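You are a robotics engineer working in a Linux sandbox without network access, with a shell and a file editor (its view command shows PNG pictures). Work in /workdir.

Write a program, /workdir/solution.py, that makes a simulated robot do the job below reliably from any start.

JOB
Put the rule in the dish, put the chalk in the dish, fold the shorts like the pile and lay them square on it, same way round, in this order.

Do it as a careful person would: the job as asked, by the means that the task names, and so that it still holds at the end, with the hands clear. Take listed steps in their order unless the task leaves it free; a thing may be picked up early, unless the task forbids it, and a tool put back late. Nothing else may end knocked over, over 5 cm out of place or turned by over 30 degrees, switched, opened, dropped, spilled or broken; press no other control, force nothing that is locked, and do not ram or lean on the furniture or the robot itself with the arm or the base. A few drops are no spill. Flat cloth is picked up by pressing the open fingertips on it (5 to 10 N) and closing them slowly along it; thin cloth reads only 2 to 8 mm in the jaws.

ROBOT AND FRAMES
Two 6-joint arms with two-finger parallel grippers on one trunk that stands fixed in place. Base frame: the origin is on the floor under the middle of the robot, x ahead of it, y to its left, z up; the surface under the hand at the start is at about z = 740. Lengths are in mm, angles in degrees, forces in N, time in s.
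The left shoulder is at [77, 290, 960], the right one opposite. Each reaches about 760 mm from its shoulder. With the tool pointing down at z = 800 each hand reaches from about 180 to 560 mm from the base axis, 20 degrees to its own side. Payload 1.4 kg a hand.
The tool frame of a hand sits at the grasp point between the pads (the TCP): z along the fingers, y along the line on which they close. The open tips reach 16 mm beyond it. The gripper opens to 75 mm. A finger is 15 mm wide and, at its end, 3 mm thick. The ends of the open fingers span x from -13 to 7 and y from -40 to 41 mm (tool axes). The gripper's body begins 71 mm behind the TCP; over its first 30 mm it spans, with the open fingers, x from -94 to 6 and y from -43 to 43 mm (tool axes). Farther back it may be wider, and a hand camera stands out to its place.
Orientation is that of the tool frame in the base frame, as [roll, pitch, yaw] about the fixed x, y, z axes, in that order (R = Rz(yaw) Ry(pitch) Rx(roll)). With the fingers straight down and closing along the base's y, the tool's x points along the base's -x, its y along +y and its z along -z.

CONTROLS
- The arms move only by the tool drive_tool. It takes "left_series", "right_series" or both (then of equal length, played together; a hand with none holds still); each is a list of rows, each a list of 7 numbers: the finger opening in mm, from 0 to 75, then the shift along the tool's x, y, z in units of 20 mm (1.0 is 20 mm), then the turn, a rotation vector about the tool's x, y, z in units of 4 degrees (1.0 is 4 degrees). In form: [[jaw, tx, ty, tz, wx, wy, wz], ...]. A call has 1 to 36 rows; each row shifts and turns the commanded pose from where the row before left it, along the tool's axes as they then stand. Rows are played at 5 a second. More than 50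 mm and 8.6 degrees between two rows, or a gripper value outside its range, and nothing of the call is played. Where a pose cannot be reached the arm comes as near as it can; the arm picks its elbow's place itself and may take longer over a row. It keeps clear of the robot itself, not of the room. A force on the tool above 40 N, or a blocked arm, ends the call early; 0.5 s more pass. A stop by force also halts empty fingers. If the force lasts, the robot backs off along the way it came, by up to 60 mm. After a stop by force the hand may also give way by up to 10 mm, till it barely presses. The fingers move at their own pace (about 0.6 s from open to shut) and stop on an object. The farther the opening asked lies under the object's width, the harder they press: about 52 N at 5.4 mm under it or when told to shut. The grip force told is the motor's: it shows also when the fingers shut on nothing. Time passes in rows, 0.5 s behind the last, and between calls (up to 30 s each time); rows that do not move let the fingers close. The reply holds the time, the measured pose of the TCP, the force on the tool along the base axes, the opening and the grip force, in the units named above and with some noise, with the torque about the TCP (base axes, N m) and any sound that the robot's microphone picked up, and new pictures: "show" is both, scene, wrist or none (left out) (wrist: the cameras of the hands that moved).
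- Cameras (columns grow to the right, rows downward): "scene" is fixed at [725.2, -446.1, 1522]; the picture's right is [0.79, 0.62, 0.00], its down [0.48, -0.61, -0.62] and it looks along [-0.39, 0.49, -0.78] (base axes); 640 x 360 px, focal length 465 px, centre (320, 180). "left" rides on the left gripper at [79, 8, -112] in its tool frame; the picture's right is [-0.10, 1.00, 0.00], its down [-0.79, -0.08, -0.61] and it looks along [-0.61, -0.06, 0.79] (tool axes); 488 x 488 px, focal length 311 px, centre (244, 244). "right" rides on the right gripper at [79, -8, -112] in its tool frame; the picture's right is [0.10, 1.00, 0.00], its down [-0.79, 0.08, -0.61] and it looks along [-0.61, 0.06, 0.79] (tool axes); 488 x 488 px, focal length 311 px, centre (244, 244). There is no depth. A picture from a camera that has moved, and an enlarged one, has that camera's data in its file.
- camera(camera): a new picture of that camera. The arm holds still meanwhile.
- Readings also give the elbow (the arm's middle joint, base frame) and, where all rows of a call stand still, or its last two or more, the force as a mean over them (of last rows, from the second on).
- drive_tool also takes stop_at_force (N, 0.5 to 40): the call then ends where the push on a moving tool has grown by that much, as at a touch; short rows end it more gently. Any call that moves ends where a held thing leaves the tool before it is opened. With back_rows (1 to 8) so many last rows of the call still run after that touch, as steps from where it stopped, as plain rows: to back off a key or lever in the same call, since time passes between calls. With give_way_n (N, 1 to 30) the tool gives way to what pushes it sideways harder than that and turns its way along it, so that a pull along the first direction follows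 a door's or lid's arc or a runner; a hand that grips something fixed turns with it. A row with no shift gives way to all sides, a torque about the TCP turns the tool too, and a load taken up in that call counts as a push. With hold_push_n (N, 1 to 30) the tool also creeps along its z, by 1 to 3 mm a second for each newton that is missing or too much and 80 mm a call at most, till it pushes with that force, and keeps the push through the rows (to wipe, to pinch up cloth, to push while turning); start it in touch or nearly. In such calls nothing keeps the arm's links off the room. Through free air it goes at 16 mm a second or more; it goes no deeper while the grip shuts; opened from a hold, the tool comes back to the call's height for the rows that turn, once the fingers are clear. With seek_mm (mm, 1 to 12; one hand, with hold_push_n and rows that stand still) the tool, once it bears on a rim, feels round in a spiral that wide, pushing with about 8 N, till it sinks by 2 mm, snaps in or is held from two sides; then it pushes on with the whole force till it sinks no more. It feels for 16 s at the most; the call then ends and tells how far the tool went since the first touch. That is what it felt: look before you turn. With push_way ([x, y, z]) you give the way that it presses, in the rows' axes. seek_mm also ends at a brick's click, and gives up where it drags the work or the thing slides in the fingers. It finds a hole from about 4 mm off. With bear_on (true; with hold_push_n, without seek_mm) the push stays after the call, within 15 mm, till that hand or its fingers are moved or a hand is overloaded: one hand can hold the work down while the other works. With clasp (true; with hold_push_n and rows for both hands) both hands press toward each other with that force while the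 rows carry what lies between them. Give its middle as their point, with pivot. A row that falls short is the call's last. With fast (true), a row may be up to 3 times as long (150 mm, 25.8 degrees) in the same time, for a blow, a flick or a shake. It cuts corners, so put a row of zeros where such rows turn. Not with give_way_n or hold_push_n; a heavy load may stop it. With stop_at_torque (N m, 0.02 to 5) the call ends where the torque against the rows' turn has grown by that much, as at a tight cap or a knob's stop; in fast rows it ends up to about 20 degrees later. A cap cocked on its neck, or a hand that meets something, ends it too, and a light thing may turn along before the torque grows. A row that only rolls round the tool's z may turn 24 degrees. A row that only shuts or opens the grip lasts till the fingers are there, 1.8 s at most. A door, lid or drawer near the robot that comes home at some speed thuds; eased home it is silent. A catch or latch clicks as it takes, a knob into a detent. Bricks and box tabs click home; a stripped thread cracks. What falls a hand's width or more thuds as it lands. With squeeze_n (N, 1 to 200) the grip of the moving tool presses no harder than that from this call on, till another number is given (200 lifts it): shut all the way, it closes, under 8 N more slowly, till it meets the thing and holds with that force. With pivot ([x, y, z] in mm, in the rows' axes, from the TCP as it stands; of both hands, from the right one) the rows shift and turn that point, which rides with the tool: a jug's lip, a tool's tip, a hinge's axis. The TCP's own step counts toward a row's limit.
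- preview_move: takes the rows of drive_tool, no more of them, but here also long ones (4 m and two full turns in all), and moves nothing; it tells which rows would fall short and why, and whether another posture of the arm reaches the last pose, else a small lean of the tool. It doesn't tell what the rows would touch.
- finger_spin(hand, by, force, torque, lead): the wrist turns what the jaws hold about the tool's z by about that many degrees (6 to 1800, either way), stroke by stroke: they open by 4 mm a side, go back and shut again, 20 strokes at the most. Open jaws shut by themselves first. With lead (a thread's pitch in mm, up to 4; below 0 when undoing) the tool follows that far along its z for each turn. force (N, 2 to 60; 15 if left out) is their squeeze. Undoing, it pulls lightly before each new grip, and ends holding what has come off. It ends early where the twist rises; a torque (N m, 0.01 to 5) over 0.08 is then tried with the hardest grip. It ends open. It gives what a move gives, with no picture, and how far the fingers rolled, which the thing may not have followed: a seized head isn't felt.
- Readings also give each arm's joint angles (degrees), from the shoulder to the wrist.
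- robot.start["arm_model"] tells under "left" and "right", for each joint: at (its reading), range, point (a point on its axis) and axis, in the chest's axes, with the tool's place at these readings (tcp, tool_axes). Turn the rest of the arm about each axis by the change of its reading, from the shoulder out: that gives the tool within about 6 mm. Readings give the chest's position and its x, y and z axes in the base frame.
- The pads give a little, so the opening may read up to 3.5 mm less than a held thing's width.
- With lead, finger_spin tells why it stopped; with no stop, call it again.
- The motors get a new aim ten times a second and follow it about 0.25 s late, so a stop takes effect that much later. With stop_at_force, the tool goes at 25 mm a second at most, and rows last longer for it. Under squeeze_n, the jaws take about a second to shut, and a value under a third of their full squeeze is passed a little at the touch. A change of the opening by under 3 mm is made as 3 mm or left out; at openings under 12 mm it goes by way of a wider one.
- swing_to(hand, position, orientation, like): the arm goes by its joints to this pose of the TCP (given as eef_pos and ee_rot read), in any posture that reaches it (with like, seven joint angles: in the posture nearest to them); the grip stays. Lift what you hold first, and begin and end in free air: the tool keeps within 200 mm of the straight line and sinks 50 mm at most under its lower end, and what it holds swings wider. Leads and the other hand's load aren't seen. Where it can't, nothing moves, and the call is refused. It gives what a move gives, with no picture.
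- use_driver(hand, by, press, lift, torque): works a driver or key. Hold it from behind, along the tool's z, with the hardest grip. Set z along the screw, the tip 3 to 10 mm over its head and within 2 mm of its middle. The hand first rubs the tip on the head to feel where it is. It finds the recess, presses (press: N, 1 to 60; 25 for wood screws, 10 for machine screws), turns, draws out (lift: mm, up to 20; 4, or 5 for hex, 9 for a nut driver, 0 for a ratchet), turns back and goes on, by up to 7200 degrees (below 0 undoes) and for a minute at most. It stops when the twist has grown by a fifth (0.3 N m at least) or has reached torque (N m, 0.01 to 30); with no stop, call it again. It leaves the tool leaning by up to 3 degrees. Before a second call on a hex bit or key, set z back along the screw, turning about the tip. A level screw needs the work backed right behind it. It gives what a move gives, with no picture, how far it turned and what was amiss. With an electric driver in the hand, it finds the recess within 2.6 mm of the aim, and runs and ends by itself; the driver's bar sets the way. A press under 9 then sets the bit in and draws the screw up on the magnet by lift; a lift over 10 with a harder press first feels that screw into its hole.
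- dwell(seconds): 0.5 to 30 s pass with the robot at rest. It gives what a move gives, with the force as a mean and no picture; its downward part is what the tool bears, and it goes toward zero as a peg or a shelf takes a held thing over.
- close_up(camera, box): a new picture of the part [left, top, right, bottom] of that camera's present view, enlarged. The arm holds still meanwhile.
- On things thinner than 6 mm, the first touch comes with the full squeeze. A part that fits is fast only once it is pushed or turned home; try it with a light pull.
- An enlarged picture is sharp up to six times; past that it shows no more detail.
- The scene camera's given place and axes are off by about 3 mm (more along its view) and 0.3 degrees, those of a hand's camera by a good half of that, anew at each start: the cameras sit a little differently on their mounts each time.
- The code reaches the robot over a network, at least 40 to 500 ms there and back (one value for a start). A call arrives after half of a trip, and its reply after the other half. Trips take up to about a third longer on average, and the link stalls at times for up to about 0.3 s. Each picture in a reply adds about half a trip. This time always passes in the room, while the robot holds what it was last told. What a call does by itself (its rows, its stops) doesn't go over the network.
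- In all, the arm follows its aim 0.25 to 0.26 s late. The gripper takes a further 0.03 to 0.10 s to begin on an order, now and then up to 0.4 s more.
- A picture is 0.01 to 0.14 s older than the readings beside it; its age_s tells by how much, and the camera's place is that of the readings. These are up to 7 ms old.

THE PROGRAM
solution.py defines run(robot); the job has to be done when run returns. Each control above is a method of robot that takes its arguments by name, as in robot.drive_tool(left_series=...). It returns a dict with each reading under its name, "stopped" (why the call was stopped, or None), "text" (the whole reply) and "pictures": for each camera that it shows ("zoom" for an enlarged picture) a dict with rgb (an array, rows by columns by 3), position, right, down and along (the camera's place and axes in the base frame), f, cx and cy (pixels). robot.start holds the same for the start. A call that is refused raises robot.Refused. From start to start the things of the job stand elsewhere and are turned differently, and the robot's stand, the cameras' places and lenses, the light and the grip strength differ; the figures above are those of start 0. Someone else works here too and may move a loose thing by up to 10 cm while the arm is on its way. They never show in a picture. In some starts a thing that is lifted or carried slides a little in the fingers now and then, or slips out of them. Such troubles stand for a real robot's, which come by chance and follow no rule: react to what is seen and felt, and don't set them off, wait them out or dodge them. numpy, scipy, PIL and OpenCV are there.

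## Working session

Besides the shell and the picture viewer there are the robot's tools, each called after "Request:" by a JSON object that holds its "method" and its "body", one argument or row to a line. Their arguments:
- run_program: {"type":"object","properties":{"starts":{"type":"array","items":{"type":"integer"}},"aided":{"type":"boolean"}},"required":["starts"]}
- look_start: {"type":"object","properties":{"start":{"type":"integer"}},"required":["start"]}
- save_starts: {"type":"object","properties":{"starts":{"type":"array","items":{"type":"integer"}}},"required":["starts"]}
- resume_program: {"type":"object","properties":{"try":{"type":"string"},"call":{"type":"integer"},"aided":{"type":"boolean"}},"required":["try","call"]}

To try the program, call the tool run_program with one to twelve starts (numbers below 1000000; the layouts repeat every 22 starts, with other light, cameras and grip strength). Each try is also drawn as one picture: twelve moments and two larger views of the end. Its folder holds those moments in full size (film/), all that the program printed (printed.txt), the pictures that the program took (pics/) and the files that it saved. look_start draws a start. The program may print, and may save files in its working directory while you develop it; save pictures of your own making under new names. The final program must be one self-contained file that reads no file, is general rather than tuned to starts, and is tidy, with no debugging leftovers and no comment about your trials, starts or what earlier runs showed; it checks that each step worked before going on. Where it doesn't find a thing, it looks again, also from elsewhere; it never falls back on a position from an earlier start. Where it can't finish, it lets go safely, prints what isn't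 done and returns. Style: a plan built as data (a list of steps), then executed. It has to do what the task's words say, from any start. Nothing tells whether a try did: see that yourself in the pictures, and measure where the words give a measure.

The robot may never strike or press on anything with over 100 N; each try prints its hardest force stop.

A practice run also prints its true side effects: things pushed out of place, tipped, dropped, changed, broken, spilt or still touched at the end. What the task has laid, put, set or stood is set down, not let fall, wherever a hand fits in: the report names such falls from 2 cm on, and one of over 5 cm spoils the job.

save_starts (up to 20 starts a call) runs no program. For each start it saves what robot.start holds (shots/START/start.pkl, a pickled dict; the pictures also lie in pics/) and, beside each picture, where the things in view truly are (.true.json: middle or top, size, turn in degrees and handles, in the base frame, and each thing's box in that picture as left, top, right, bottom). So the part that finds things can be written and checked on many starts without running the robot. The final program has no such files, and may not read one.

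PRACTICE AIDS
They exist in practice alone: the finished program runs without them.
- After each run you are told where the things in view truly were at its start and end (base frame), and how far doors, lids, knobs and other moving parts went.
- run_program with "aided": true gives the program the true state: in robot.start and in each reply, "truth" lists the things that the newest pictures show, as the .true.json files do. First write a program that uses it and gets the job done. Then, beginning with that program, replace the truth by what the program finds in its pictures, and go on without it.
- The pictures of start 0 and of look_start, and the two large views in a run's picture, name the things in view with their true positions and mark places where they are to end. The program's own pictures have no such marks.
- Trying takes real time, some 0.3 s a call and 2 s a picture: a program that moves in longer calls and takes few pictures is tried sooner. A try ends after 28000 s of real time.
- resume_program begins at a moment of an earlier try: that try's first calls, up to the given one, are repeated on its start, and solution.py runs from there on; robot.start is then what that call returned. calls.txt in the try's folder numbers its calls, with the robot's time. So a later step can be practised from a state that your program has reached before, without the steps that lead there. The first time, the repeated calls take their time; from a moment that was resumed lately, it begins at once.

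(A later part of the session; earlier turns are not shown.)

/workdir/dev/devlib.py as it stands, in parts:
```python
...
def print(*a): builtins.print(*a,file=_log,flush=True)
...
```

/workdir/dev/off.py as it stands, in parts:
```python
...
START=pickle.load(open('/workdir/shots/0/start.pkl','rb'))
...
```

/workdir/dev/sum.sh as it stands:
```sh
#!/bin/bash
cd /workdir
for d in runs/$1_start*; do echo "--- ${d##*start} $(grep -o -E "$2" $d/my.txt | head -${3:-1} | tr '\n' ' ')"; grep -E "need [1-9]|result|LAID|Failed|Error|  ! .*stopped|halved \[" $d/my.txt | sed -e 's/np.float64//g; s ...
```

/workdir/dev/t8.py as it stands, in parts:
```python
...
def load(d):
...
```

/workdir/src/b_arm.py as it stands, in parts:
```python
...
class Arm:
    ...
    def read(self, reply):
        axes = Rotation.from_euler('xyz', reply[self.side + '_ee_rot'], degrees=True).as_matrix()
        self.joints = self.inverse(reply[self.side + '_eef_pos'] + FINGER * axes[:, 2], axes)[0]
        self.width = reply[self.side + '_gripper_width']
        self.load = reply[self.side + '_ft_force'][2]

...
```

```bash
cd /workdir && cat src/e_things.py; cat dev/off.py dev/tl.py dev/ct.py dev/pv.py
```

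```text
# ---------------------------------------------------------------- looking the table over

class Job:
    """The hands, and what is known of the table."""

    def __init__(self, robot):
        self.hands = Hands(robot)
        self.places = {}      # last seen frame of each small thing
        self.in_dish = []     # those that have been put in the dish
        self.shorts = None    # their shape
        self.frame = None     # where they lie
        self.grips = {}       # where the hands are to take them
        self.pile = None


def look_at_corners(hands, outline, inset=110):
    sights = []
    for side, sign in zip(SIDES, (1, -1)):
        for ahead in (-1, 1):
            corner = raised(outline[(outline @ [ahead, sign]).argmax()], TABLE)
            sights += hands.look_at(side, corner, [-inset * ahead, -inset * sign, 330])
        hands.park(side)
    return sights


def survey(job):
    """Looks the table over from many postures, which also tells how far the arms' readings are off."""
    hands = job.hands
    hands.park(*SIDES)
    sights = hands.look('scene', *SIDES)
    for side in SIDES:
        for view in SURVEY[side]:
            hands.travel(**{side: Pose(np.array(view[:3]), tool_axes(*view[3:]), 75)})
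            sights += hands.look(side)
        hands.park(side)
    calibrate(sights)
    for inset in (110, 200):
        outline = next(iter(patches(sights)), None)
        if outline is None:
            raise Failed('no cloth is to be seen')
        sights += look_at_corners(hands, outline, inset)
        tree = cKDTree(patches(sights)[0])
        calibrate(sights, lambda points: tree.query(points)[0] < 15, (12, 8, 5, 5))
        job.shorts = Shorts(patches(sights)[0])
        if job.shorts.lie_open:
            job.frame = job.shorts.frame
            for thing in (RULE, CHALK, DISH):
                job.places[thing] = spot(sights, thing)
            return
    raise Failed('the shorts do not lie open and flat with their legs toward the robot')


# ---------------------------------------------------------------- rule and chalk

Hold = namedtuple('Hold', 'pitch along')


def spot(sights, thing, z=TABLE):
    """Where the nearest of the sights that show a thing whole has it, or None."""
    seen = [(norm(raised(frame.origin, z) - sight.place) / sight.focal, frame)
            for sight in sights for frame in [sight.box(thing, z)] if frame]
    return min(seen, key=lambda pair: pair[0])[1] if seen else None


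def find(job, *things):
    """Looks for things with the empty left hand: where they were last seen, then all over the table."""
    found = {}
    for thing in things:
        last = job.places[thing]
        targets = ([last.origin] if last else []) + [(x, y) for y in (200, -50) for x in (330, 600)]
        views = [(target, offset) for target in targets for offset in ([-80, 0, 330], [60, -130, 330])]
        while thing not in found:
            if not views:
                raise Failed(f'the {thing.name} is not to be seen')
            target, offset = views.pop(0)
            sights = job.hands.look_at('left', raised(target, TABLE), offset) + job.hands.look('scene')
            found.update({other: frame for other in things for frame in [spot(sights, other)] if frame})
    job.places.update(found)


def corners_in_dish(job, thing):
    """A thing's corners in the frame of the dish, or None if it does not lie within it."""
    corners = np.array([[1, 1], [1, -1], [-1, 1], [-1, -1]]) * [thing.length / 2, thing.width / 2]
    corners = job.places[DISH].local(job.places[thing].world(corners))
    return corners if (np.abs(corners) < [DISH.length / 2, DISH.width / 2]).all() else None


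def grasp(arm, frame, z, alongs=(0,), pitch=0.):
    """The least leaning pose whose fingers close across frame, and how it holds what lies there."""
    choices = []
    for way in (frame, frame.moved(turn=180)):
        for along in alongs:
            tip = raised(way.world([along, 0]), z)
            lean = arm.lean(tip, way.angle, pitch, level=3., floor=z + 20)
            if lean:
                pose = Pose(tip, tool_axes(way.angle, *lean), None)
                twist = np.degrees(arm.solve(tip, pose.axes)[0][5])
                cost = (lean[0] - pitch) ** 2 + 3 * lean[1] ** 2 + 2 * along ** 2 + (twist / 8) ** 2
                choices.append((cost, pose, Hold(lean[0], along)))
    if not choices:
        raise Failed(f'the left hand cannot reach {frame.origin.round()}')
    return min(choices, key=lambda choice: choice[0])[1:]


def pick_up(job, thing):
    """Closes in on a thing under the hand's eye and lifts it. Tells how it is held, or None."""
    hands, arm = job.hands, job.hands.arms['left']
    alongs = np.linspace(-1, 1, 7) * (thing.length / 2 - 12)
    floor = TABLE + (0 if corners_in_dish(job, thing) is None else DISH_FLOOR)
    for attempt in range(4):
        aimed = job.places[thing]
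        pose, hold = grasp(arm, aimed, floor + GRIP_HEIGHT, alongs)
        tilt = abs(pose.axes[2, 1])
        hands.travel(left=backed(pose, 60, 60, 75))
        hands.move(dict(left=[backed(pose, 20, 20 + 40 * tilt)]), rest=2)
        sight = hands.look('left')[0]
        job.places[thing] = sight.box(thing, floor) or aimed
        if norm(job.places[thing].origin - aimed.origin) < 12:
            break
    if not sight.shows(thing, job.places[thing]):
        return None
    opening = thing.width + 28 - 12 * tilt
    pose = Pose(pose.tip + raised(job.places[thing].origin - aimed.origin, 0), pose.axes, opening)
    hands.settle(left=backed(pose, 0, 24 + tilt * opening / 2, opening))
    if not hands.move(dict(left=[backed(pose, 0, tilt * opening / 3)]), 10., stop_at_force=25):
        hands.grip('left', 0, 7, squeeze_n=30)
        lifted = backed(hands.aimed('left'), 0, CARRY_HEIGHT)
        if -5 < arm.width - thing.width < 10 and not hands.move(dict(left=[lifted]), 15.) and hands.holds('left', 10):
            return hold
    return None


def set_down(job, thing, side, hold):
    """Carries the held thing low over the table and sets it down lengthwise on one side of the dish."""
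    hands, arm = job.hands, job.hands.arms['left']
    start = hands.aimed('left')
    for _ in range(3):
        dish = job.places[DISH]
        outward_by = np.clip(PLATE[0] + DISH.length / 2 - dish.origin[0], 0, (DISH.length - thing.length) / 2 - 10)
        place = dish.moved(outward_by, side * DISH.width / 5.2)
        pose, placing = grasp(arm, place, TABLE + DISH_FLOOR + GRIP_HEIGHT, [hold.along], hold.pitch)
        dip = abs(np.sin(np.radians(hold.pitch - placing.pitch))) * (thing.length / 2 + abs(hold.along))
        stopped = hands.move(dict(left=[backed(pose, 0, CARRY_HEIGHT + dip)]), 22., by_joints=True, rest=2)
        if stopped or not hands.holds('left', 10):
            return
        if hands.look('left')[0].agrees(DISH, dish):
            job.places[thing] = place
            hands.settle(12., left=backed(pose, 0, 14 + dip))
            if dip > 4:
                # Held lightly, a slanting thing swivels flat in the fingers as its low end meets the dish.
                hands.move(dict(left=[backed(pose, 0, 3)]), 6., squeeze_n=6)
            hands.touch('left', 4)
            return
        if hands.move(dict(left=[start]), 22., by_joints=True):
            return
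        watched = hands.look_at('right', raised(dish.origin, TABLE), [40, -280, 330]) + hands.look('scene', 'left')
        job.places[DISH] = spot(watched, DISH) or dish
        hands.park('right')
    hands.touch('left', 4)


def put_in_dish(job, thing, leave_room):
    """Puts a thing in the dish, clear of what is there. With leave_room, it has to end in one half of it."""
    hands = job.hands
    for _ in range(7):
        find(job, DISH, thing, *job.in_dish)
        corners = corners_in_dish(job, thing)
        if corners is not None and (not leave_room or np.abs(corners[:, 1].mean()) > np.ptp(corners[:, 1]) / 2):
            job.in_dish.append(thing)
            return
        taken = sum(job.places[DISH].local(job.places[other].origin)[1] for other in job.in_dish)
        hold = pick_up(job, thing)
        if hold:
            set_down(job, thing, -1 if taken >= 0 else 1, hold)
        hands.grip('left', max(hands.jaws['left'], thing.width + 12))
        hands.withdraw('left')
    raise Failed(f'the {thing.name} does not get into the dish')


import pickle,glob,sys,time,os
exec(''.join(open(f).read() for f in sorted(glob.glob('/workdir/src/*.py'))))
np.set_printoptions(precision=1,suppress=True,linewidth=200)
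OUT=gaussian_filter1d(np.load('/workdir/dev/outline.npy').astype(float),1.5,axis=0,mode='wrap')
_t=np.roll(OUT,-3,0)-np.roll(OUT,3,0); _t/=norm(_t)[:,None]; ON=np.c_[_t[:,1],-_t[:,0]]; ON*=np.sign((ON*(OUT-OUT.mean(0))).sum())
def spheres(arm,q):
    tip,R=arm.forward(q); P=[]
    m=START['arm_model'][arm.side]; pts=np.array(m['point'])[[0,1,3,4,5,6]]+[0,0,960]
    for i in (1,2,3):
        T,t,_=chain(arm.screws[:i+1],(q-arm.home_joints)[:i+1]); P.append(T@pts[i]+t)
    w=tip+R@arm.wrist; p=tip-16*R[:,2]
    seg=lambda a,b,n:a+(b-a)*np.linspace(0,1,n)[:,None]
    T=lambda x:p+np.array(x,float)@R.T
    parts=[(seg(P[0],P[1],7),60),(seg(P[1],P[2],7),55),(seg(P[2],w,3),70),(T([[-44,0,-130]]),55),(T([[-66,0,-90],[-22,0,-90]]),48),(T([[82,0,-120]]),35),(T([[35,0,-125]]),20),(T([[0,0,0],[-10,0,-40]]),22)]
    return np.vstack([a for a,_ in parts]),np.concatenate([[r]*len(a) for a,r in parts])
def gap(arms,ql,qr):
    (a,ra),(b,rb)=spheres(arms['left'],ql),spheres(arms['right'],qr)
    return (norm(a[:,None]-b[None])-ra[:,None]-rb[None]).min()
START=pickle.load(open('/workdir/shots/0/start.pkl','rb'))
def camera_of(side,tip,R):
    s=1 if side=='left' else -1
    pos=tip+R@np.array([79,8*s,-128.]); ax=R@np.array([[-.1*s,1,0],[-.79,-.08*s,-.61],[-.61,-.06*s,.79]]).T
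    return pos,ax
def visible(side,tip,R,P):
    pos,ax=camera_of(side,tip,R); c=(P-pos)@ax; uv=244+311*c[:,:2]/np.maximum(c[:,2:],1)
    ok=(c[:,2]>10)&(uv[:,0]>8)&(uv[:,0]<480)&(uv[:,1]>8)&((uv[:,1]<195)|((abs(uv[:,0]-244)<60)&(uv[:,1]<335))|((abs(uv[:,0]-244)>100)&(uv[:,1]<195+(abs(uv[:,0]-244)-100)*1.1)))
    return ok,pos
exec(open('/workdir/dev/off.py').read())
d=sys.argv[1]; a,b=int(sys.argv[2]),int(sys.argv[3]); sides=sys.argv[4:] or SIDES
L=pickle.load(open(d+'/log.pkl','rb'))
for i,(n,kw,r) in enumerate(L):
    if a<=i<=b:
        s=f'{i} {n} '
        if 'left_eef_pos' in r:
            s+=f"t{r['clock']} "
            for side in sides:
                if side+'_series' not in kw: continue
                R=Rotation.from_euler('xyz',r[side+'_ee_rot'],degrees=True).as_matrix()
                e=Rotation.from_matrix(R@np.diag([-1.,1,-1])).as_euler('ZXY',degrees=True)
                s+=f"{side[0]} n{len(kw[side+'_series'])} tip{(r[side+'_eef_pos']+16*R[:,2]).round()} ypr{np.round([e[0],-e[2],e[1]])} F{np.round(r[side+'_ft_force'])} w{r[side+'_gripper_width']} "
            s+=' '.join(k for k in kw if 'series' not in k and k!='push_way')+(' STOP' if r['stopped'] else '')
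        else: s+=str(kw.get('camera'))
        print(s)
# truth corners over calls: python3 dev/ct.py run a b
exec(open('/workdir/dev/off.py').read())
L=pickle.load(open(sys.argv[1]+'/log.pkl','rb')); last=None
for i in range(int(sys.argv[2]),min(int(sys.argv[3])+1,len(L))):
    n,kw,r=L[i]; t=[t for t in r.get('truth',[]) if t['name']=='work shorts']
    if t:
        P=np.array(t[0]['own_corners']+[t[0]['neck']])
        if last is None or np.abs(P-last).max()>3:
            tp=r.get('true_tips'); print(i,(P-[0,0,740]).astype(int).tolist(),*([(tp[s][0]-[0,0,740]).round() for s in SIDES] if tp else [])); last=P
# python3 dev/pv.py run cols width call[:cam] ...
import sys,pickle,numpy as np,cv2
L=pickle.load(open(sys.argv[1]+'/log.pkl','rb')); cols,w=int(sys.argv[2]),int(sys.argv[3]); T=[]
sel=[]
for a in sys.argv[4:]:
    if '-' in a:
        a,*cam=a.split(':'); x,y=map(int,a.split('-')); sel+=[(i,c) for i in range(x,min(y+1,len(L))) for c in L[i][2].get('pictures',{}) if not cam or c in cam[0].split(',')]
    else: sel+=[(int(a),c) for c in L[int(a)][2].get('pictures',{})]
for i,c in sel:
    im=L[i][2]['pictures'][c]['rgb']; im=cv2.resize(im,(w,int(w*im.shape[0]/im.shape[1])),interpolation=cv2.INTER_AREA); cv2.putText(im,f'{i} {c}',(3,14),0,.45,(255,255,0),1); T.append(im)
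rows=[]
for k in range(0,len(T),cols):
    r=T[k:k+cols]; h=max(t.shape[0] for t in r); r=[np.pad(t,((0,h-t.shape[0]),(0,0),(0,0))) for t in r]; rows.append(np.hstack(r+[np.zeros((h,w,3),np.uint8)]*(cols-len(r))))
cv2.imwrite('/workdir/view/s.png',np.vstack(rows)[...,::-1]); print(len(T))
```

```bash
cd /workdir && dev/sum.sh 039 "'skew': [0-9]+"; ls runs/039_start21 runs/039_start21/film | head -50; cat runs/039_start21/my.txt | cut -c1-250
```

```text
--- 10 'skew': 4 
S1 result hem [22.   1.4] waist [-6.2  8.9] z [762. 742. 744. 764.] top 766.0
halved [-187.1 -316. ] [300.5  -0.7] [(-8.4),(-7.1),(-2.1)]
S2 result F(696.0 -50.0 0.3) corners [[-269,-280],[-97,-318],[0,0],[-260,-11]] own [[-124,-316],[-97,-318],[0,-195],[-6,-186]] top 785.0
LAID corners [[-282,-282],[-98,-330],[-4,-2],[-262,-9]] own [[-115,-312],[-98,-330],[4,-196],[-6,-193],[-4,-2]] z [773,778,774,795,788] top 800.0 | seen [-9.6 -3.1] 1.1 pile est [ 1.4 -7.4] -0.7 275
--- 12 'skew': 9 
S1 result hem [12.7  6.7] waist [-2.6 -7.2] z [763. 742. 743. 763.] top 770.0
halved [-188.4 -321.1] [297.3  -9.6] [(-17.5),(-14.3),(-11.2)]
S2 result F(716.0 -60.0 -3.6) corners [[-102,-309],[0,7],[-257,-2],[-278,-274]] own [[-131,-305],[-102,-309],[0,-173],[1,-196]] top 792.0
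LAID corners [[-100,-319],[-17,3],[-286,-26],[-291,-298]] own [[-123,-314],[-100,-319],[-2,-172],[-7,-201],[-17,-5]] z [770,776,775,788,796] top 800.0 | seen [-24.9   5.9] 4.9 pile est [-5.1 -4.7] 0.5 269
--- 13 'skew': 4 
   need 30 49.0 
S1 result hem [29.2  9.5] waist [-11.8  10.2] z [768. 744. 744. 764.] top 770.0
halved [-187.4 -315.5] [300.1  -0.6] [(-8.0),(-7.3),(-2.6)]
S2 result F(701.0 -41.0 5.7) corners [[-289,-268],[-100,-307],[0,0],[-253,4]] own [[-155,-276],[-100,-307],[0,-193],[-13,-189]] top 780.0
LAID corners [[-278,-293],[-83,-331],[-14,-1],[-272,-32]] own [[-133,-204],[-83,-331],[13,-185],[-1,-191],[-15,0]] z [774,766,772,792,794] top 806.0 | seen [-18.   -0.4] 5.8 pile est [-4.7 -7.8] 0.1 275
--- 16 'skew': 4 
S1 result hem [17.6  8.8] waist [-6.3  6.7] z [764. 743. 745. 764.] top 766.0
halved [-187.8 -315.5] [302.5  -4.2] [(-8.4),(-8.2),(-5.7)]
S2 result F(694.0 -70.0 -3.8) corners [[-65,-305],[0,0],[-252,2],[-256,-273]] own [[-98,-309],[-65,-305],[0,-194],[-4,-188]] top 783.0
LAID corners [[-64,-309],[-7,6],[-268,-9],[-270,-277]] own [[-83,-292],[-64,-309],[9,-187],[0,-185],[-7,6]] z [773,773,774,794,784] top 799.0 | seen [-14.    9.2] 4.2 pile est [ -1.7 -11. ] -0.3 274
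--- 18 'skew': 9 
   need 120 58.4 
   need 30 53.4 
   need 5 59.7 
S1 result hem [110.3  69. ] waist [-41.5  21.7] z [755. 726. 745. 792.] top 799.0
halved [-188.4 -313.8] [304.1   3.3] [(1.5),(-5.5),(-13.2)]
S2 result F(704.0 -94.0 -10.8) corners [[-94,-314],[0,3],[-262,4],[-273,-270]] own [[-254,-253],[-94,-314],[0,-197],[-19,-163]] top 818.0
LAID corners [[8,-221],[15,-16],[-242,-3],[-266,-294]] own [[-216,-240],[-152,-157],[8,-221],[-9,-179],[14,-22]] z [773,773,772,810,772] top 849.0 | seen [ 0.4 -9.1] -1.9 pile est [-0.1 -4.9] -0.2 275
--- 19 'skew': 4 
S1 result hem [13.  -1.7] waist [-7.8 -7.2] z [766. 742. 744. 768.] top 770.0
halved [-186.9 -320.2] [303.2 -11.3] [(-14.6),(-13.1),(-11.9)]
S2 result F(709.0 -68.0 -2.9) corners [[-92,-294],[1,7],[-266,2],[-279,-270]] own [[-105,-303],[-92,-294],[0,-177],[-5,-193]] top 787.0
LAID corners [[-284,-299],[-89,-323],[2,-23],[-262,-25]] own [[-96,-315],[-89,-323],[8,-200],[-7,-229],[2,-34]] z [772,783,773,789,793] top 803.0 | seen [ -2.3 -12.8] -0.1 pile est [ 7.3 -7.1] -1.0 275
--- 21 'skew': 9 
  ! call 88 stopped in row 1 (left hand): the arm was blocked (arm near the other arm)
S1 result hem [46.4 44.7] waist [-26.8  -6. ] z [763. 743. 745. 766.] top 797.0
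halved [-185.7 -314.8] [303.5  -2.9] [(-4.1),(-10.7),(-16.8)]
S2 result F(722.0 -128.0 -11.2) corners [[0,-186],[1,1],[-269,2],[-268,-274]] own [[-203,-268],[-110,-290],[0,-186],[-24,-193]] top 818.0
    raise Failed(f'the {self.side} hand cannot reach {tip.round()}')
<run_path>.Failed: the right hand cannot reach [ 502. -822.  810.]
--- 3 'skew': 4 
S1 result hem [13.5 11.7] waist [-4.4  8.8] z [764. 743. 744. 762.] top 766.0
halved [-187.  -314.5] [302.3  -0.2] [(-7.1),(-6.4),(-2.7)]
S2 result F(711.0 -73.0 -6.4) corners [[-74,-308],[0,0],[-257,-3],[-257,-281]] own [[-99,-295],[-74,-308],[0,-196],[-3,-189]] top 787.0
LAID corners [[-271,-293],[-80,-327],[11,-20],[-257,-12]] own [[-100,-311],[-80,-327],[5,-214],[-4,-212],[11,-20]] z [773,777,773,792,788] top 800.0 | seen [  1.7 -16.3] -1.7 pile est [ -1.2 -10.4] -1.1 275
--- 46 'skew': 9 
S1 result hem [22.6  9.1] waist [-5.5 10.8] z [769. 743. 744. 762.] top 769.0
halved [-187.6 -315.4] [299.4   0.6] [(-5.3),(-3.1),(-1.3)]
S2 result F(704.0 -73.0 -5.9) corners [[-95,-315],[0,0],[-252,1],[-269,-276]] own [[-126,-313],[-95,-315],[0,-195],[-8,-188]] top 783.0
LAID corners [[-278,-290],[-100,-330],[-1,-10],[-261,-16]] own [[-151,-186],[-100,-330],[6,-201],[-7,-202],[-1,-10]] z [774,771,773,794,789] top 809.0 | seen [ -8.  -10.3] 1.1 pile est [ 0.1 -6.2] -0.6 276
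--- 5 'skew': 9 
S1 result hem [ 4.3 24. ] waist [-8.9  7.1] z [764. 742. 745. 769.] top 772.0
halved [-187.2 -312.1] [292.8  -5.8] [(-11.9),(-9.8),(-7.8)]
S2 result F(692.0 -38.0 3.2) corners [[-268,-285],[-104,-318],[0,0],[-257,1]] own [[-121,-298],[-104,-318],[0,-194],[-9,-185]] top 783.0
LAID corners [[-286,-286],[-123,-334],[6,-13],[-258,-2]] own [[-129,-297],[-123,-334],[1,-207],[-11,-201],[6,-13]] z [773,765,776,801,784] top 802.0 | seen [ 0.6 -9.2] -2.6 pile est [  3.7 -11.9] -1.1 274
--- 6 'skew': 4 
S1 result hem [24.   1.3] waist [-5.5  8.7] z [763. 742. 743. 765.] top 769.0
halved [-188.3 -318.8] [300.6  -4.6] [(-13.7),(-10.8),(-6.7)]
S2 result F(706.0 -89.0 -5.6) corners [[-103,-316],[0,0],[-268,-9],[-272,-278]] own [[-131,-307],[-103,-316],[0,-194],[-7,-189]] top 784.0
LAID corners [[-95,-306],[-5,-3],[-274,-15],[-285,-280]] own [[-121,-217],[-95,-306],[4,-191],[-6,-195],[-5,-3]] z [773,774,773,795,791] top 808.0 | seen [-7.8 -3.4] 0.5 pile est [ 7.2 -5.2] -0.5 276
--- 8 'skew': 9 
   need 35 43.3 
S1 result hem [27.8 38.7] waist [-31.2 125.6] z [746. 742. 745. 763.] top 778.0
halved [-187.7 -319. ] [303.9 -10.7] [(-25.8),(-18.3),(-12.6)]
S2 result F(741.0 -89.0 -4.4) corners [[0,-198],[1,0],[-253,-10],[-256,-278]] own [[-181,-265],[-109,-310],[0,-198],[-30,-77]] top 788.0
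LAID corners [[-270,-282],[-7,-178],[-36,16],[-285,-34]] own [[-61,-49],[-136,-205],[-7,-178],[-62,-61],[-36,16]] z [773,773,775,811,778] top 825.0 | seen [-28.5  17.1] 2.4 pile est [-1.7 -7.9] -0.4 276
runs/039_start21:
calls.txt
film
film.png
log.pkl
my.txt
pics
printed.txt
solution.py
state_1028.pkl
state_1343.pkl
state_2025.pkl
state_2280.pkl
state_2509.pkl
state_2986.pkl

runs/039_start21/film:
00_0s.png
01_24s.png
02_52s.png
03_76s.png
04_103s.png
05_132s.png
06_159s.png
07_188s.png
08_239s.png
09_302s.png
10_319s.png
11_332s.png
TUNE {'bulge': 0.4, 'left': (-8, -1, 0), 'right': (12, -8, 0), 'rr': -30, 'h': 26, 'lift': 95, 'skew': 9, 'crease': 0, 'goal': (-3, -4), 'far': 96, 'at': (-30, 75), 'lr': -56}
survey F(417.7 -255.6 -4.8) None
== checkpoint survey call 49 clock 102.8 real 68
   track 60 F(417.7 -255.6 -4.8) -> F(417.7 -255.1 -4.7) sd [0.4 0.3 0.1] z 744.8 truth [[-186, 318], [-189, -317], [291, -201], [292, 193], [292, -2]]
   track 60 F(417.7 -255.1 -4.7) -> F(416.5 -253.9 -4.8) sd [1.9 0.9 0.4] z 744.0 truth [[-185, 316], [-187, -318], [292, -201], [293, 192], [294, -2]]
   track 60 F(417.7 -255.1 -4.7) -> F(416.2 -255.1 -5.0) sd [2.  1.6 0.5] z 744.0 truth [[-185, 317], [-186, -317], [293, -199], [293, 194], [294, 0]]
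   need 0 37.967645587728995 {'left': Grip(along=np.float64(-130.8772468686509), frame=F(416.5 -253.9 -4.8)), 'right': Grip(along=np.float64(218.0669079710588), frame=F(416.2 -255.1 -5.0))}
make_room F(417.7 -255.1 -4.7) None
== checkpoint make_room call 63 clock 134.3 real 89
   track 65 F(416.5 -253.9 -4.8) -> F(417.8 -254.2 -4.8) sd [1.5 0.8 0.3] z 744.0 truth [[-186, 317], [-189, -318], [291, -201], [292, 192], [292, -2]]
   track 73 F(416.2 -255.1 -5.0) -> F(407.3 -247.1 -5.0) sd [3.7 3.7 0.9] z 743.8 truth [[-143, 314], [-173, -322], [295, -196], [296, 195], [295, 2]]
   track 84 F(445.0 -28.0 -5.0) -> F(439.0 -18.7 -2.1) sd [1.  0.8 0.3] z 743.4 truth [[-148, -133], [-186, -316], [295, -203], [284, -108], [296, -6]]
  ! call 88 stopped in row 1 (left hand): the arm was blocked (arm near the other arm); the commanded pose is now the measured one ['left hand out of reach, approached as far as the arm can: row 1 (row 1: the arm would meet the other arm; short by 9.
S1 result hem [46.4 44.7] waist [-26.8  -6. ] z [763. 743. 745. 766.] top 797.0
fold_lengthwise F(439.0 -18.7 -2.1) None
== checkpoint fold_lengthwise call 96 clock 202.5 real 490
   track 106 F(439.0 -18.7 -2.1) -> F(465.6 -33.7 -8.4) sd [0.7 0.4 0.2] z 743.5 truth [[-145, -268], [-186, -318], [290, -208], [264, -217], [294, -25]]
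halved [-185.7 -314.8] [303.5  -2.9] [np.float64(-4.1444528588902365), np.float64(-10.75578648783435), np.float64(-16.8271853512841)]
locate_halved F(465.6 -33.7 -8.4) None
== checkpoint locate_halved call 107 clock 228.0 real 517
   track 123 F(590.8 -619.5 2.4) -> F(588.8 -620.0 3.4) sd [1.  0.6 0.2] z 758.9 truth [[-285, 360], [-335, 320], [153, 329], [126, 326], [195, 507]]
measure_pile F(465.6 -33.7 -8.4) (F(591.8 -619.8 4.4), np.float64(278.15034454258284), np.float64(769.9434137407719))
== checkpoint measure_pile call 124 clock 250.9 real 544
S2 result F(722.0 -128.0 -11.2) corners [[0, -186], [1, 1], [-269, 2], [-268, -274]] own [[-203, -268], [-110, -290], [0, -186], [-24, -193]] top 818.0
fold_across F(724.8 -92.5 -8.4) (F(591.8 -619.8 4.4), np.float64(278.15034454258284), np.float64(769.9434137407719))
== checkpoint fold_across call 143 clock 298.6 real 945
   track 146 F(724.8 -92.5 35.6) -> F(720.7 -124.6 30.9) sd [2.1 3.  0.8] z 749.4 truth [[-331, -67], [-276, -145], [-125, -141], [-148, -131], [-1, -4]]
   tow 146 grip [-251.3 -250.1] to go 678 angle 0.2 end 0.0
   track 150 F(671.4 -128.6 45.1) -> F(673.2 -136.0 43.8) sd [1.4 2.5 0.8] z 748.8 truth [[-334, -65], [-279, -143], [-126, -138], [-149, -127], [-2, -1]]
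   tow 150 grip [-251.  -250.6] to go 610 angle 10.4 end 0.0
   track 154 F(632.3 -155.0 55.4) -> F(633.7 -156.8 56.0) sd [1.1 2.3 0.8] z 747.2 truth [[-341, -55], [-292, -138], [-133, -136], [-155, -124], [-6, -1]]
   tow 154 grip [-253.2 -249.9] to go 543 angle 19.7 end 0.0
   track 158 F(598.9 -186.4 64.3) -> F(598.4 -193.1 65.0) sd [1.  2.1 0.8] z 748.7 truth [[-347, -51], [-306, -139], [-131, -135], [-154, -123], [-5, 2]]
   tow 158 grip [-253.2 -249.9] to go 481 angle 28.9 end 0.0
   track 162 F(562.5 -247.5 73.5) -> F(557.4 -253.3 74.8) sd [0.8 1.7 0.7] z 750.6 truth [[-352, -36], [-322, -128], [-130, -137], [-152, -126], [-3, -3]]
   tow 162 grip [-253.2 -249.9] to go 409 angle 37.2 end 0.0
   track 166 F(535.7 -312.5 81.9) -> F(525.5 -332.0 86.8) sd [1.  2.  0.8] z 751.5 truth [[-289, -1], [-286, -89], [-136, -133], [-158, -121], [-6, 0]]
   tow 166 grip [-253.2 -249.9] to go 336 angle 41.0 end 0.0
   track 170 F(525.4 -370.2 85.6) -> F(526.2 -374.7 87.2) sd [1.2 2.5 0.9] z 751.8 truth [[-244, -3], [-229, -57], [-138, -135], [-158, -123], [-7, -1]]
   tow 170 grip [-253.2 -249.9] to go 280 angle 40.3 end 0.0
   track 174 F(531.4 -414.9 84.9) -> F(532.6 -419.6 85.3) sd [1.9 2.9 1. ] z 749.7 truth [[-233, -4], [-211, -56], [-135, -138], [-148, -128], [-4, -4]]
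   tow 174 grip [-253.2 -249.9] to go 235 angle 38.7 end 0.1
Traceback (most recent call last):
  File "solution.py", line 1258, in run
    try: body(job)
         ~~~~^^^^^
  File "solution.py", line 1316, in body
    step.action(job, *step.arguments); job.done = k + 1
    ~~~~~~~~~~~^^^^^^^^^^^^^^^^^^^^^^
  File "solution.py", line 1132, in lay_on_pile
    stations = [dict(right=arm.reach(raised(point, height), angle - 88, 12, 55, floor=height + 10, room=5))
                           ~~~~~~~~~^^^^^^^^^^^^^^^^^^^^^^^^^^^^^^^^^^^^^^^^^^^^^^^^^^^^^^^^^^^^^^^^^^^^^^
  File "solution.py", line 243, in reach
    raise Failed(f'the {self.side} hand cannot reach {tip.round()}')
<run_path>.Failed: the right hand cannot reach [ 502. -822.  810.]
```

```bash
cd /workdir && for s in 21 10 3; do echo "== $s"; python3 dev/tl.py runs/039_start$s 78 98; done; python3 - <<'E'
import pickle
L=pickle.load(open('/workdir/runs/039_start21/log.pkl','rb'))
for i in (85,86,87,88): print(i, L[i][2]['text'][:1500]); print()
E
```

```text
== 21
78 drive_tool t168.8 r n5 tip[653. -72. 736.] ypr[-5. 42. -6.] F[-4. -2. 10.] w4.6 squeeze_n hold_push_n
79 drive_tool t170.3 r n3 tip[645. -72. 744.] ypr[-4. 39. -5.] F[ 6.  3. -3.] w4.6 
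80 drive_tool t173.6 l n12 tip[333. 150. 985.] ypr[ -4.  -3. -49.] F[-4. -1. -1.] w2.8 r n12 tip[673.  66. 880.] ypr[-7. 53. 30.] F[-4. -2.  0.] w4.3 
81 drive_tool t177.5 l n15 tip[ 296. -163.  910.] ypr[ -4.  -5. -67.] F[-1.  4.  1.] w2.8 r n15 tip[ 653. -152.  832.] ypr[ -3.  39. -15.] F[-3.  0.  1.] w4.2 
82 camera left
83 camera right
84 camera scene
85 drive_tool t182.4 l n13 tip[ 313. -288.  780.] ypr[ -3.   2. -61.] F[ 5. 11.  6.] w2.8 r n13 tip[ 650. -216.  746.] ypr[  4.  31. -34.] F[-17.  -6.   6.] w4.3 
86 drive_tool t184.1 l n4 tip[ 313. -288.  779.] ypr[ -3.   1. -60.] F[6. 9. 6.] w2.8 r n4 tip[ 650. -216.  745.] ypr[  4.  31. -34.] F[-17.  -7.   5.] w4.3 
87 drive_tool t185.7 l n4 tip[ 311. -288.  778.] ypr[ -2.   4. -61.] F[15.  6.  4.] w2.8 r n4 tip[ 633. -219.  728.] ypr[  9.  22. -35.] F[  0.  -4. -10.] w4.2 
88 drive_tool t186.6 l n4 tip[ 320. -288.  780.] ypr[ -3.   7. -61.] F[3. 1. 1.] w2.8 r n4 tip[ 641. -219.  736.] ypr[  8.  24. -35.] F[3. 1. 3.] w4.2  STOP
89 drive_tool t188.4 l n5 tip[ 276. -284.  793.] ypr[  2. -10. -59.] F[-0. -1. -3.] w29.8 r n5 tip[ 667. -208.  777.] ypr[ -0.  37. -32.] F[-9. -3.  5.] w30.0 
90 drive_tool t190.1 l n4 tip[ 281. -284.  798.] ypr[  1. -10. -59.] F[-3.  2. -2.] w29.8 r n4 tip[ 662. -202.  768.] ypr[  1.  35. -31.] F[-9. -3.  1.] w30.2 
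91 drive_tool t191.7 l n4 tip[ 283. -285.  799.] ypr[  1.  -9. -59.] F[-3.  4.  1.] w29.8 r n4 tip[ 664. -203.  769.] ypr[  0.  36. -30.] F[-6. -4.  1.] w30.2 
92 drive_tool t194.4 l n9 tip[ 278. -365.  837.] ypr[ -0.  -9. -60.] F[-3.  5.  2.] w29.8 r n9 tip[ 660. -282.  791.] ypr[  0.  35. -30.] F[ 5.  2. -2.] w30.2 
93 drive_tool t196.2 l n5 tip[ 291. -315.  931.] ypr[  1. -10. -60.] F[ 4. -6. -1.] w29.8 r n5 tip[ 627. -260.  901.] ypr[  1.  35. -29.] F[ 2. -0. -2.] w30.2 
94 drive_tool t201.1 l n20 tip[ 312.  292. 1001.] ypr[ 1. 13. -2.] F[ 2. -0.  1.] w74.9 r n20 tip[ 273. -587.  971.] ypr[-49.   7.  -2.] F[ 4. -4.  1.] w75.0 
95 close_up scene
96 drive_tool t202.5 l n1 tip[ 310.  293. 1001.] ypr[ 1. 13. -1.] F[ 2. -1.  1.] w74.9 
97 drive_tool t205.9 r n12 tip[ 322. -296.  930.] ypr[-107.  -22.  -12.] F[ 1. -1.  1.] w75.0 
98 camera right
== 10
78 drive_tool t151.1 r n5 tip[656. -67. 746.] ypr[-6. 41. -3.] F[-9. -5.  9.] w4.4 squeeze_n hold_push_n
79 drive_tool t152.4 r n3 tip[648. -66. 759.] ypr[-5. 39. -3.] F[1. 1. 0.] w4.2 
80 drive_tool t155.4 l n11 tip[337. 154. 981.] ypr[ -6.  -3. -48.] F[-5. -1. -2.] w4.2 r n11 tip[664.  82. 896.] ypr[-4. 57. 24.] F[-9. -6.  0.] w4.2 
81 drive_tool t159.3 l n15 tip[ 297. -160.  901.] ypr[ -6.  -4. -65.] F[-2.  4.  1.] w4.1 r n15 tip[ 657. -135.  843.] ypr[ -6.  40. -11.] F[-10.  -4.  -1.] w4.1 
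82 camera left
83 camera right
84 camera scene
85 drive_tool t163.7 l n13 tip[ 307. -279.  770.] ypr[ -3.  -1. -58.] F[-2.  8.  4.] w4.1 r n13 tip[ 665. -184.  753.] ypr[ -1.  38. -31.] F[-11.  -3.   4.] w4.1 
86 drive_tool t165.2 l n4 tip[ 307. -279.  769.] ypr[ -3.  -1. -58.] F[-1.  6.  2.] w4.1 r n4 tip[ 665. -184.  753.] ypr[ -1.  38. -31.] F[-11.  -3.   5.] w4.1 
87 drive_tool t166.7 l n4 tip[ 303. -278.  765.] ypr[ -3.  -2. -58.] F[ 8. -4. -2.] w4.1 r n4 tip[ 664. -187.  756.] ypr[ -1.  37. -31.] F[-0.  1.  1.] w4.1 
88 drive_tool t168.2 l n4 tip[ 301. -278.  766.] ypr[ -3.  -1. -58.] F[ 8. -3. -2.] w4.1 r n4 tip[ 664. -188.  760.] ypr[ -0.  36. -32.] F[-11.  -4.   2.] w4.1 
89 drive_tool t169.7 l n4 tip[ 290. -278.  777.] ypr[ -2.  -4. -58.] F[ 4. -5. -4.] w30.1 r n4 tip[ 676. -183.  780.] ypr[ -2.  39. -30.] F[-5. -2.  2.] w29.9 
90 drive_tool t171.2 l n4 tip[ 293. -277.  783.] ypr[ -1.  -4. -57.] F[ 2. -3. -4.] w30.1 r n4 tip[ 661. -189.  769.] ypr[ -1.  37. -31.] F[10.  4. -2.] w29.9 
91 drive_tool t172.7 l n4 tip[ 295. -278.  785.] ypr[ -1.  -5. -57.] F[-0. -1. -3.] w30.1 r n4 tip[ 670. -185.  782.] ypr[ -1.  38. -31.] F[-9. -4.  1.] w29.9 
92 drive_tool t175.2 l n9 tip[ 296. -357.  829.] ypr[ -3.  -4. -59.] F[-4.  8.  2.] w30.1 r n9 tip[ 666. -266.  804.] ypr[ -1.  38. -31.] F[ 9.  3. -1.] w29.9 
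93 drive_tool t176.9 l n5 tip[ 305. -307.  926.] ypr[ -1.  -4. -58.] F[ 5. -8. -0.] w30.1 r n5 tip[ 634. -242.  912.] ypr[ -0.  38. -31.] F[ 2. -1. -3.] w29.9 
94 drive_tool t181.4 l n19 tip[ 291.  297. 1003.] ypr[ 1. 13.  0.] F[ 1. -1.  1.] w75.0 r n19 tip[ 274. -603.  986.] ypr[-49.  12.  -4.] F[ 2. -4.  2.] w74.5 
95 close_up scene
96 drive_tool t182.6 l n1 tip[ 289.  298. 1002.] ypr[ 0. 13.  0.] F[ 1. -1.  0.] w75.0 
97 drive_tool t185.6 r n11 tip[ 337. -298.  936.] ypr[-97. -21.  -8.] F[ 4. -2. -0.] w74.5 
98 camera right
== 3
78 drive_tool t157.1 r n5 tip[ 602. -114.  749.] ypr[-3. 34. -4.] F[-2. -2. 10.] w3.5 squeeze_n hold_push_n
79 drive_tool t158.5 r n3 tip[ 597. -113.  761.] ypr[-3. 32. -3.] F[ 2.  1. -3.] w3.2 
80 drive_tool t162.1 l n13 tip[333. 150. 979.] ypr[-13.   4. -47.] F[-4. -0. -1.] w4.4 r n13 tip[665.  84. 908.] ypr[-3. 55. 29.] F[-11.  -7.  -1.] w3.2 
81 drive_tool t165.9 l n15 tip[ 294. -164.  902.] ypr[-18.   8. -66.] F[-2.  3.  1.] w4.4 r n15 tip[ 660. -132.  852.] ypr[ -4.  42. -11.] F[-9. -4. -1.] w3.2 
82 camera left
83 camera right
84 camera scene
85 drive_tool t170.9 l n13 tip[ 291. -287.  771.] ypr[-15.   7. -59.] F[-1.  8.  3.] w4.4 r n13 tip[ 661. -192.  762.] ypr[ -2.  37. -31.] F[-6. -0.  3.] w3.5 
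86 drive_tool t172.6 l n4 tip[ 291. -287.  771.] ypr[-15.   7. -59.] F[-2.  7.  3.] w4.4 r n4 tip[ 660. -192.  761.] ypr[ -2.  37. -32.] F[1. 2. 3.] w3.5 
87 drive_tool t174.2 l n4 tip[ 288. -284.  770.] ypr[-14.   6. -59.] F[ 6. -5. -2.] w4.4 r n4 tip[ 661. -194.  764.] ypr[ -2.  37. -32.] F[-0.  1.  0.] w3.2 
88 drive_tool t175.9 l n4 tip[ 287. -281.  770.] ypr[-13.   6. -59.] F[ 7. -5. -2.] w4.4 r n4 tip[ 661. -194.  768.] ypr[ -2.  36. -32.] F[-10.  -3.   2.] w3.2 
89 drive_tool t177.5 l n4 tip[ 282. -279.  786.] ypr[-12.   4. -59.] F[ 4. -5. -3.] w30.4 r n4 tip[ 667. -194.  779.] ypr[ -2.  38. -31.] F[ 9.  4. -2.] w30.4 
90 drive_tool t179.2 l n4 tip[ 283. -280.  787.] ypr[-11.   3. -59.] F[-1.  0. -3.] w30.4 r n4 tip[ 661. -194.  781.] ypr[ -2.  37. -31.] F[-1. -1. -2.] w30.4 
91 drive_tool t180.8 l n4 tip[ 284. -282.  791.] ypr[-11.   3. -59.] F[-1.  1. -2.] w30.4 r n4 tip[ 664. -193.  784.] ypr[ -2.  38. -31.] F[-4. -1. -1.] w30.4 
92 drive_tool t183.5 l n9 tip[ 280. -365.  832.] ypr[-14.   5. -60.] F[-4. 10.  2.] w30.4 r n9 tip[ 661. -275.  812.] ypr[ -3.  38. -31.] F[ 6.  1. -2.] w30.4 
93 drive_tool t185.3 l n5 tip[ 292. -313.  928.] ypr[-12.   4. -59.] F[ 6. -8. -0.] w30.4 r n5 tip[ 628. -247.  924.] ypr[ -1.  38. -31.] F[ 1. -1. -2.] w30.4 
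94 drive_tool t190.2 l n20 tip[ 295.  296. 1005.] ypr[-3. 14.  1.] F[ 4. -1.  2.] w75.0 r n20 tip[ 271. -602.  986.] ypr[-48.  14.  -3.] F[ 3. -4.  1.] w74.8 
95 close_up scene
96 drive_tool t191.7 l n1 tip[ 295.  297. 1005.] ypr[-4. 14.  1.] F[ 3. -0.  1.] w75.0 
97 drive_tool t194.7 r n10 tip[ 334. -289.  934.] ypr[-85. -21.  -5.] F[ 2. -2.  1.] w74.8 
98 camera right
85 clock: 182.4
left_eef_pos: [313.7, -274.2, 788.1]
left_ee_rot: [-119.4, 0.8, 178.4]
left_ft_force: [4.8, 10.8, 6.2]
left_moment: [0.0, -0.25, 0.16]
left_gripper_width: 2.8
left_grasp_force: 19.4
left_joint angles: [55.1, 66.8, 0.0, 73.9, -15.8, 59.1, 69.4]
left_elbow: [210.3, 84.8, 1063.8]
right_eef_pos: [641.1, -208.5, 757.0]
right_ee_rot: [-142.0, 25.0, -157.7]
right_ft_force: [-17.4, -6.2, 5.6]
right_moment: [0.29, -1.0, 1.15]
right_gripper_width: 4.3
right_grasp_force: 19.8
right_joint angles: [18.9, 77.9, 0.0, 38.4, 36.4, 126.5, -3.8]
right_elbow: [323.1, -210.1, 1015.1]
left joints allow a turn about the tool's z of: [30.0, -40.0]
right joints allow a turn about the tool's z of: [120.0, -120.0]
chest position: [-0.1, 0.2, 959.9]
chest axes: [[1.0, 0.0, 0.0002], [0.0, 1.0, -0.0001], [-0.0002, 0.0001, 1.0]]

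86 clock: 184.1
left_eef_pos: [313.7, -274.3, 786.8]
left_ee_rot: [-119.7, 0.7, 178.6]
left_ft_force: [5.7, 9.2, 6.2]
left_mean force: [5.45, 10.52, 6.49]
left_moment: [0.0, -0.22, 0.2]
left_gripper_width: 2.8
left_grasp_force: 19.5
left_joint angles: [55.1, 66.9, 0.0, 73.7, -15.4, 59.4, 69.5]
left_elbow: [210.0, 84.1, 1063.9]
right_eef_pos: [641.2, -208.6, 756.9]
right_ee_rot: [-142.0, 24.9, -157.7]
right_ft_force: [-16.9, -6.6, 4.8]
right_mean force: [-17.29, -6.77, 4.96]
right_moment: [0.3, -1.07, 1.2]
right_gripper_width: 4.3
right_grasp_force: 19.3
right_joint angles: [18.8, 78.0, 0.0, 38.4, 36.3, 126.5, -3.9]
right_elbow: [323.1, -210.1, 1015.1]
left joints allow a turn about the tool's z of: [30.0, -40.0]
right joints allow a turn about the tool's z of: [120.0, -120.0]
chest position: [-0.1, 0.2, 959.9]
chest axes: [[1.0, 0.0, 0.0002], [0.0, 1.0, -0.0001], [-0.0002, 0.0001, 1.0]]

87 clock: 185.7
left_eef_pos: [310.5, -273.8, 786.3]
left_ee_rot: [-119.3, 2.2, -178.4]
left_ft_force: [14.7, 5.9, 3.7]
left_mean force: [14.89, 5.52, 3.16]
left_moment: [-0.03, -0.15, 0.29]
left_gripper_width: 2.8
left_grasp_force: 19.7
left_joint angles: [56.1, 65.1, 0.0, 78.4, -20.3, 63.2, 71.1]
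left_elbow: [205.0, 84.9, 1071.2]
right_eef_pos: [626.2, -211.6, 740.3]
right_ee_rot: [-143.2, 17.9, -157.7]
right_ft_force: [0.4, -3.5, -10.3]
right_mean force: [-7.73, -5.92, -6.57]
right_moment: [0.21, -1.59, 1.7]
right_gripper_width: 4.2
right_grasp_force: 19.1
right_joint angles: [18.9, 85.7, 0.0, 24.8, 49.2, 125.7, -4.0]
right_elbow: [327.8, -208.1, 979.9]
left joints allow a turn about the tool's z of: [0.0, -40.0]
right joints allow a turn about the tool's z of: [120.0, 0.0]
chest position: [0.1, 0.1, 959.9]
chest axes: [[1.0, 0.0, 0.0], [0.0, 1.0, 0.0], [0.0, 0.0, 1.0]]

88 clock: 186.6
left_eef_pos: [318.6, -273.6, 787.3]
left_ee_rot: [-119.2, 3.3, -177.0]
left_ft_force: [3.4, 0.8, 1.4]
left_moment: [0.03, -0.01, 0.01]
left_gripper_width: 2.8
left_grasp_force: 19.7
left_joint angles: [55.8, 65.0, 0.0, 78.3, -20.7, 64.6, 70.9]
left_elbow: [205.8, 86.1, 1070.9]
left hand out of reach, approached as far as the arm can: row 1 (row 1: the arm would meet the other arm; short by 9.0 mm and 0.0 degrees)
right_eef_pos: [633.6, -211.4, 747.9]
right_ee_rot: [-142.4, 19.5, -157.3]
right_ft_force: [2.7, 0.8, 2.7]
right_moment: [0.16, -0.4, 0.34]
right_gripper_width: 4.2
right_grasp_force: 20.1
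right_joint angles: [18.8, 85.4, 0.0, 24.3, 48.1, 126.2, -4.5]
right_elbow: [327.9, -209.0, 981.0]
right hand out of reach, approached as far as the arm can: row 1 (row 1: the arm is stretched; short by 24.0 mm and 0.0 degrees)
left joints allow a turn about the tool's z of: [0.0, -40.0]
right joints allow a turn about the tool's z of: [120.0, 0.0]
chest position: [0.1, 0.1, 959.9]
chest axes: [[1.0, 0.0, 0.0], [0.0, 1.0, 0.0], [0.0, 0.0, 1.0]]
stops so far: 1
stopped in row 1 (left hand): the arm was blocked (arm near the other arm); the commanded pose is now the measured one
```

View /workdir/runs/039_start21/film.png

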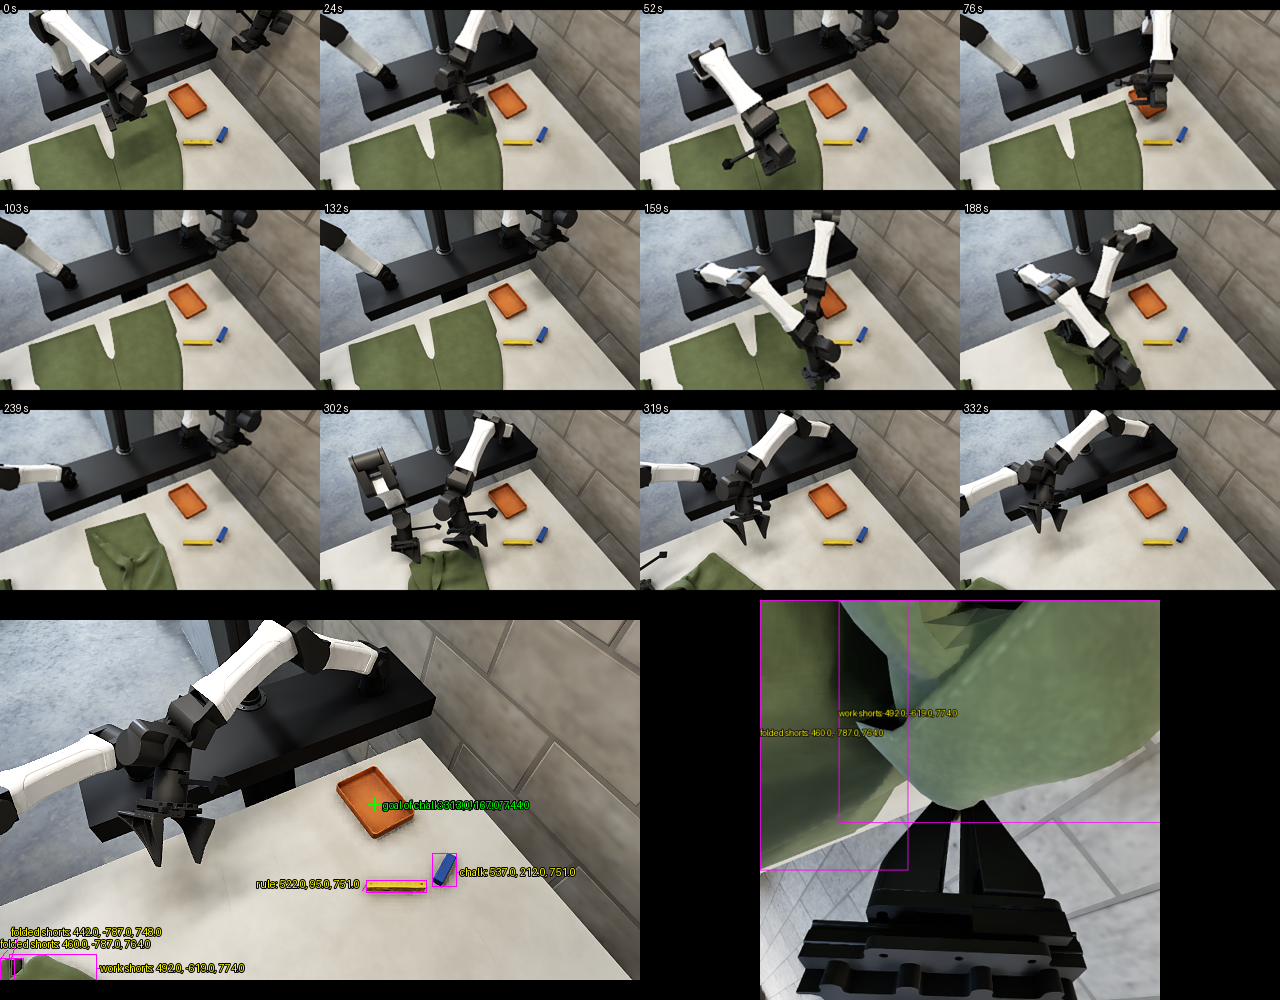

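```bash
cd /workdir && python3 -c "
import cv2
im=cv2.imread('runs/039_start21/film/07_188s.png'); print(im.shape)
h,w=im.shape[:2]
cv2.imwrite('view/s.png',cv2.resize(im[h//5:,w//6:w*2//3],None,fx=3,fy=3,interpolation=cv2.INTER_CUBIC))"; python3 - <<'E'
exec(open('/workdir/dev/off.py').read())
import json
print(json.dumps({k:np.round(v,2).tolist() if not isinstance(v,dict) else v for k,v in START['arm_model']['right'].items()}))
E
```

```text
(400, 640, 3)Traceback (most recent call last):
  File "<stdin>", line 3, in <module>
    return _wrapfunc(a, 'round', decimals=decimals, out=out)
    return _wrapit(obj, method, *args, **kwds)
    result = getattr(arr, method)(*args, **kwds)
numpy._core._exceptions._UFuncOutputCastingError: Cannot cast ufunc 'multiply' output from dtype('float64') to dtype('bool') with casting rule 'same_kind'
```

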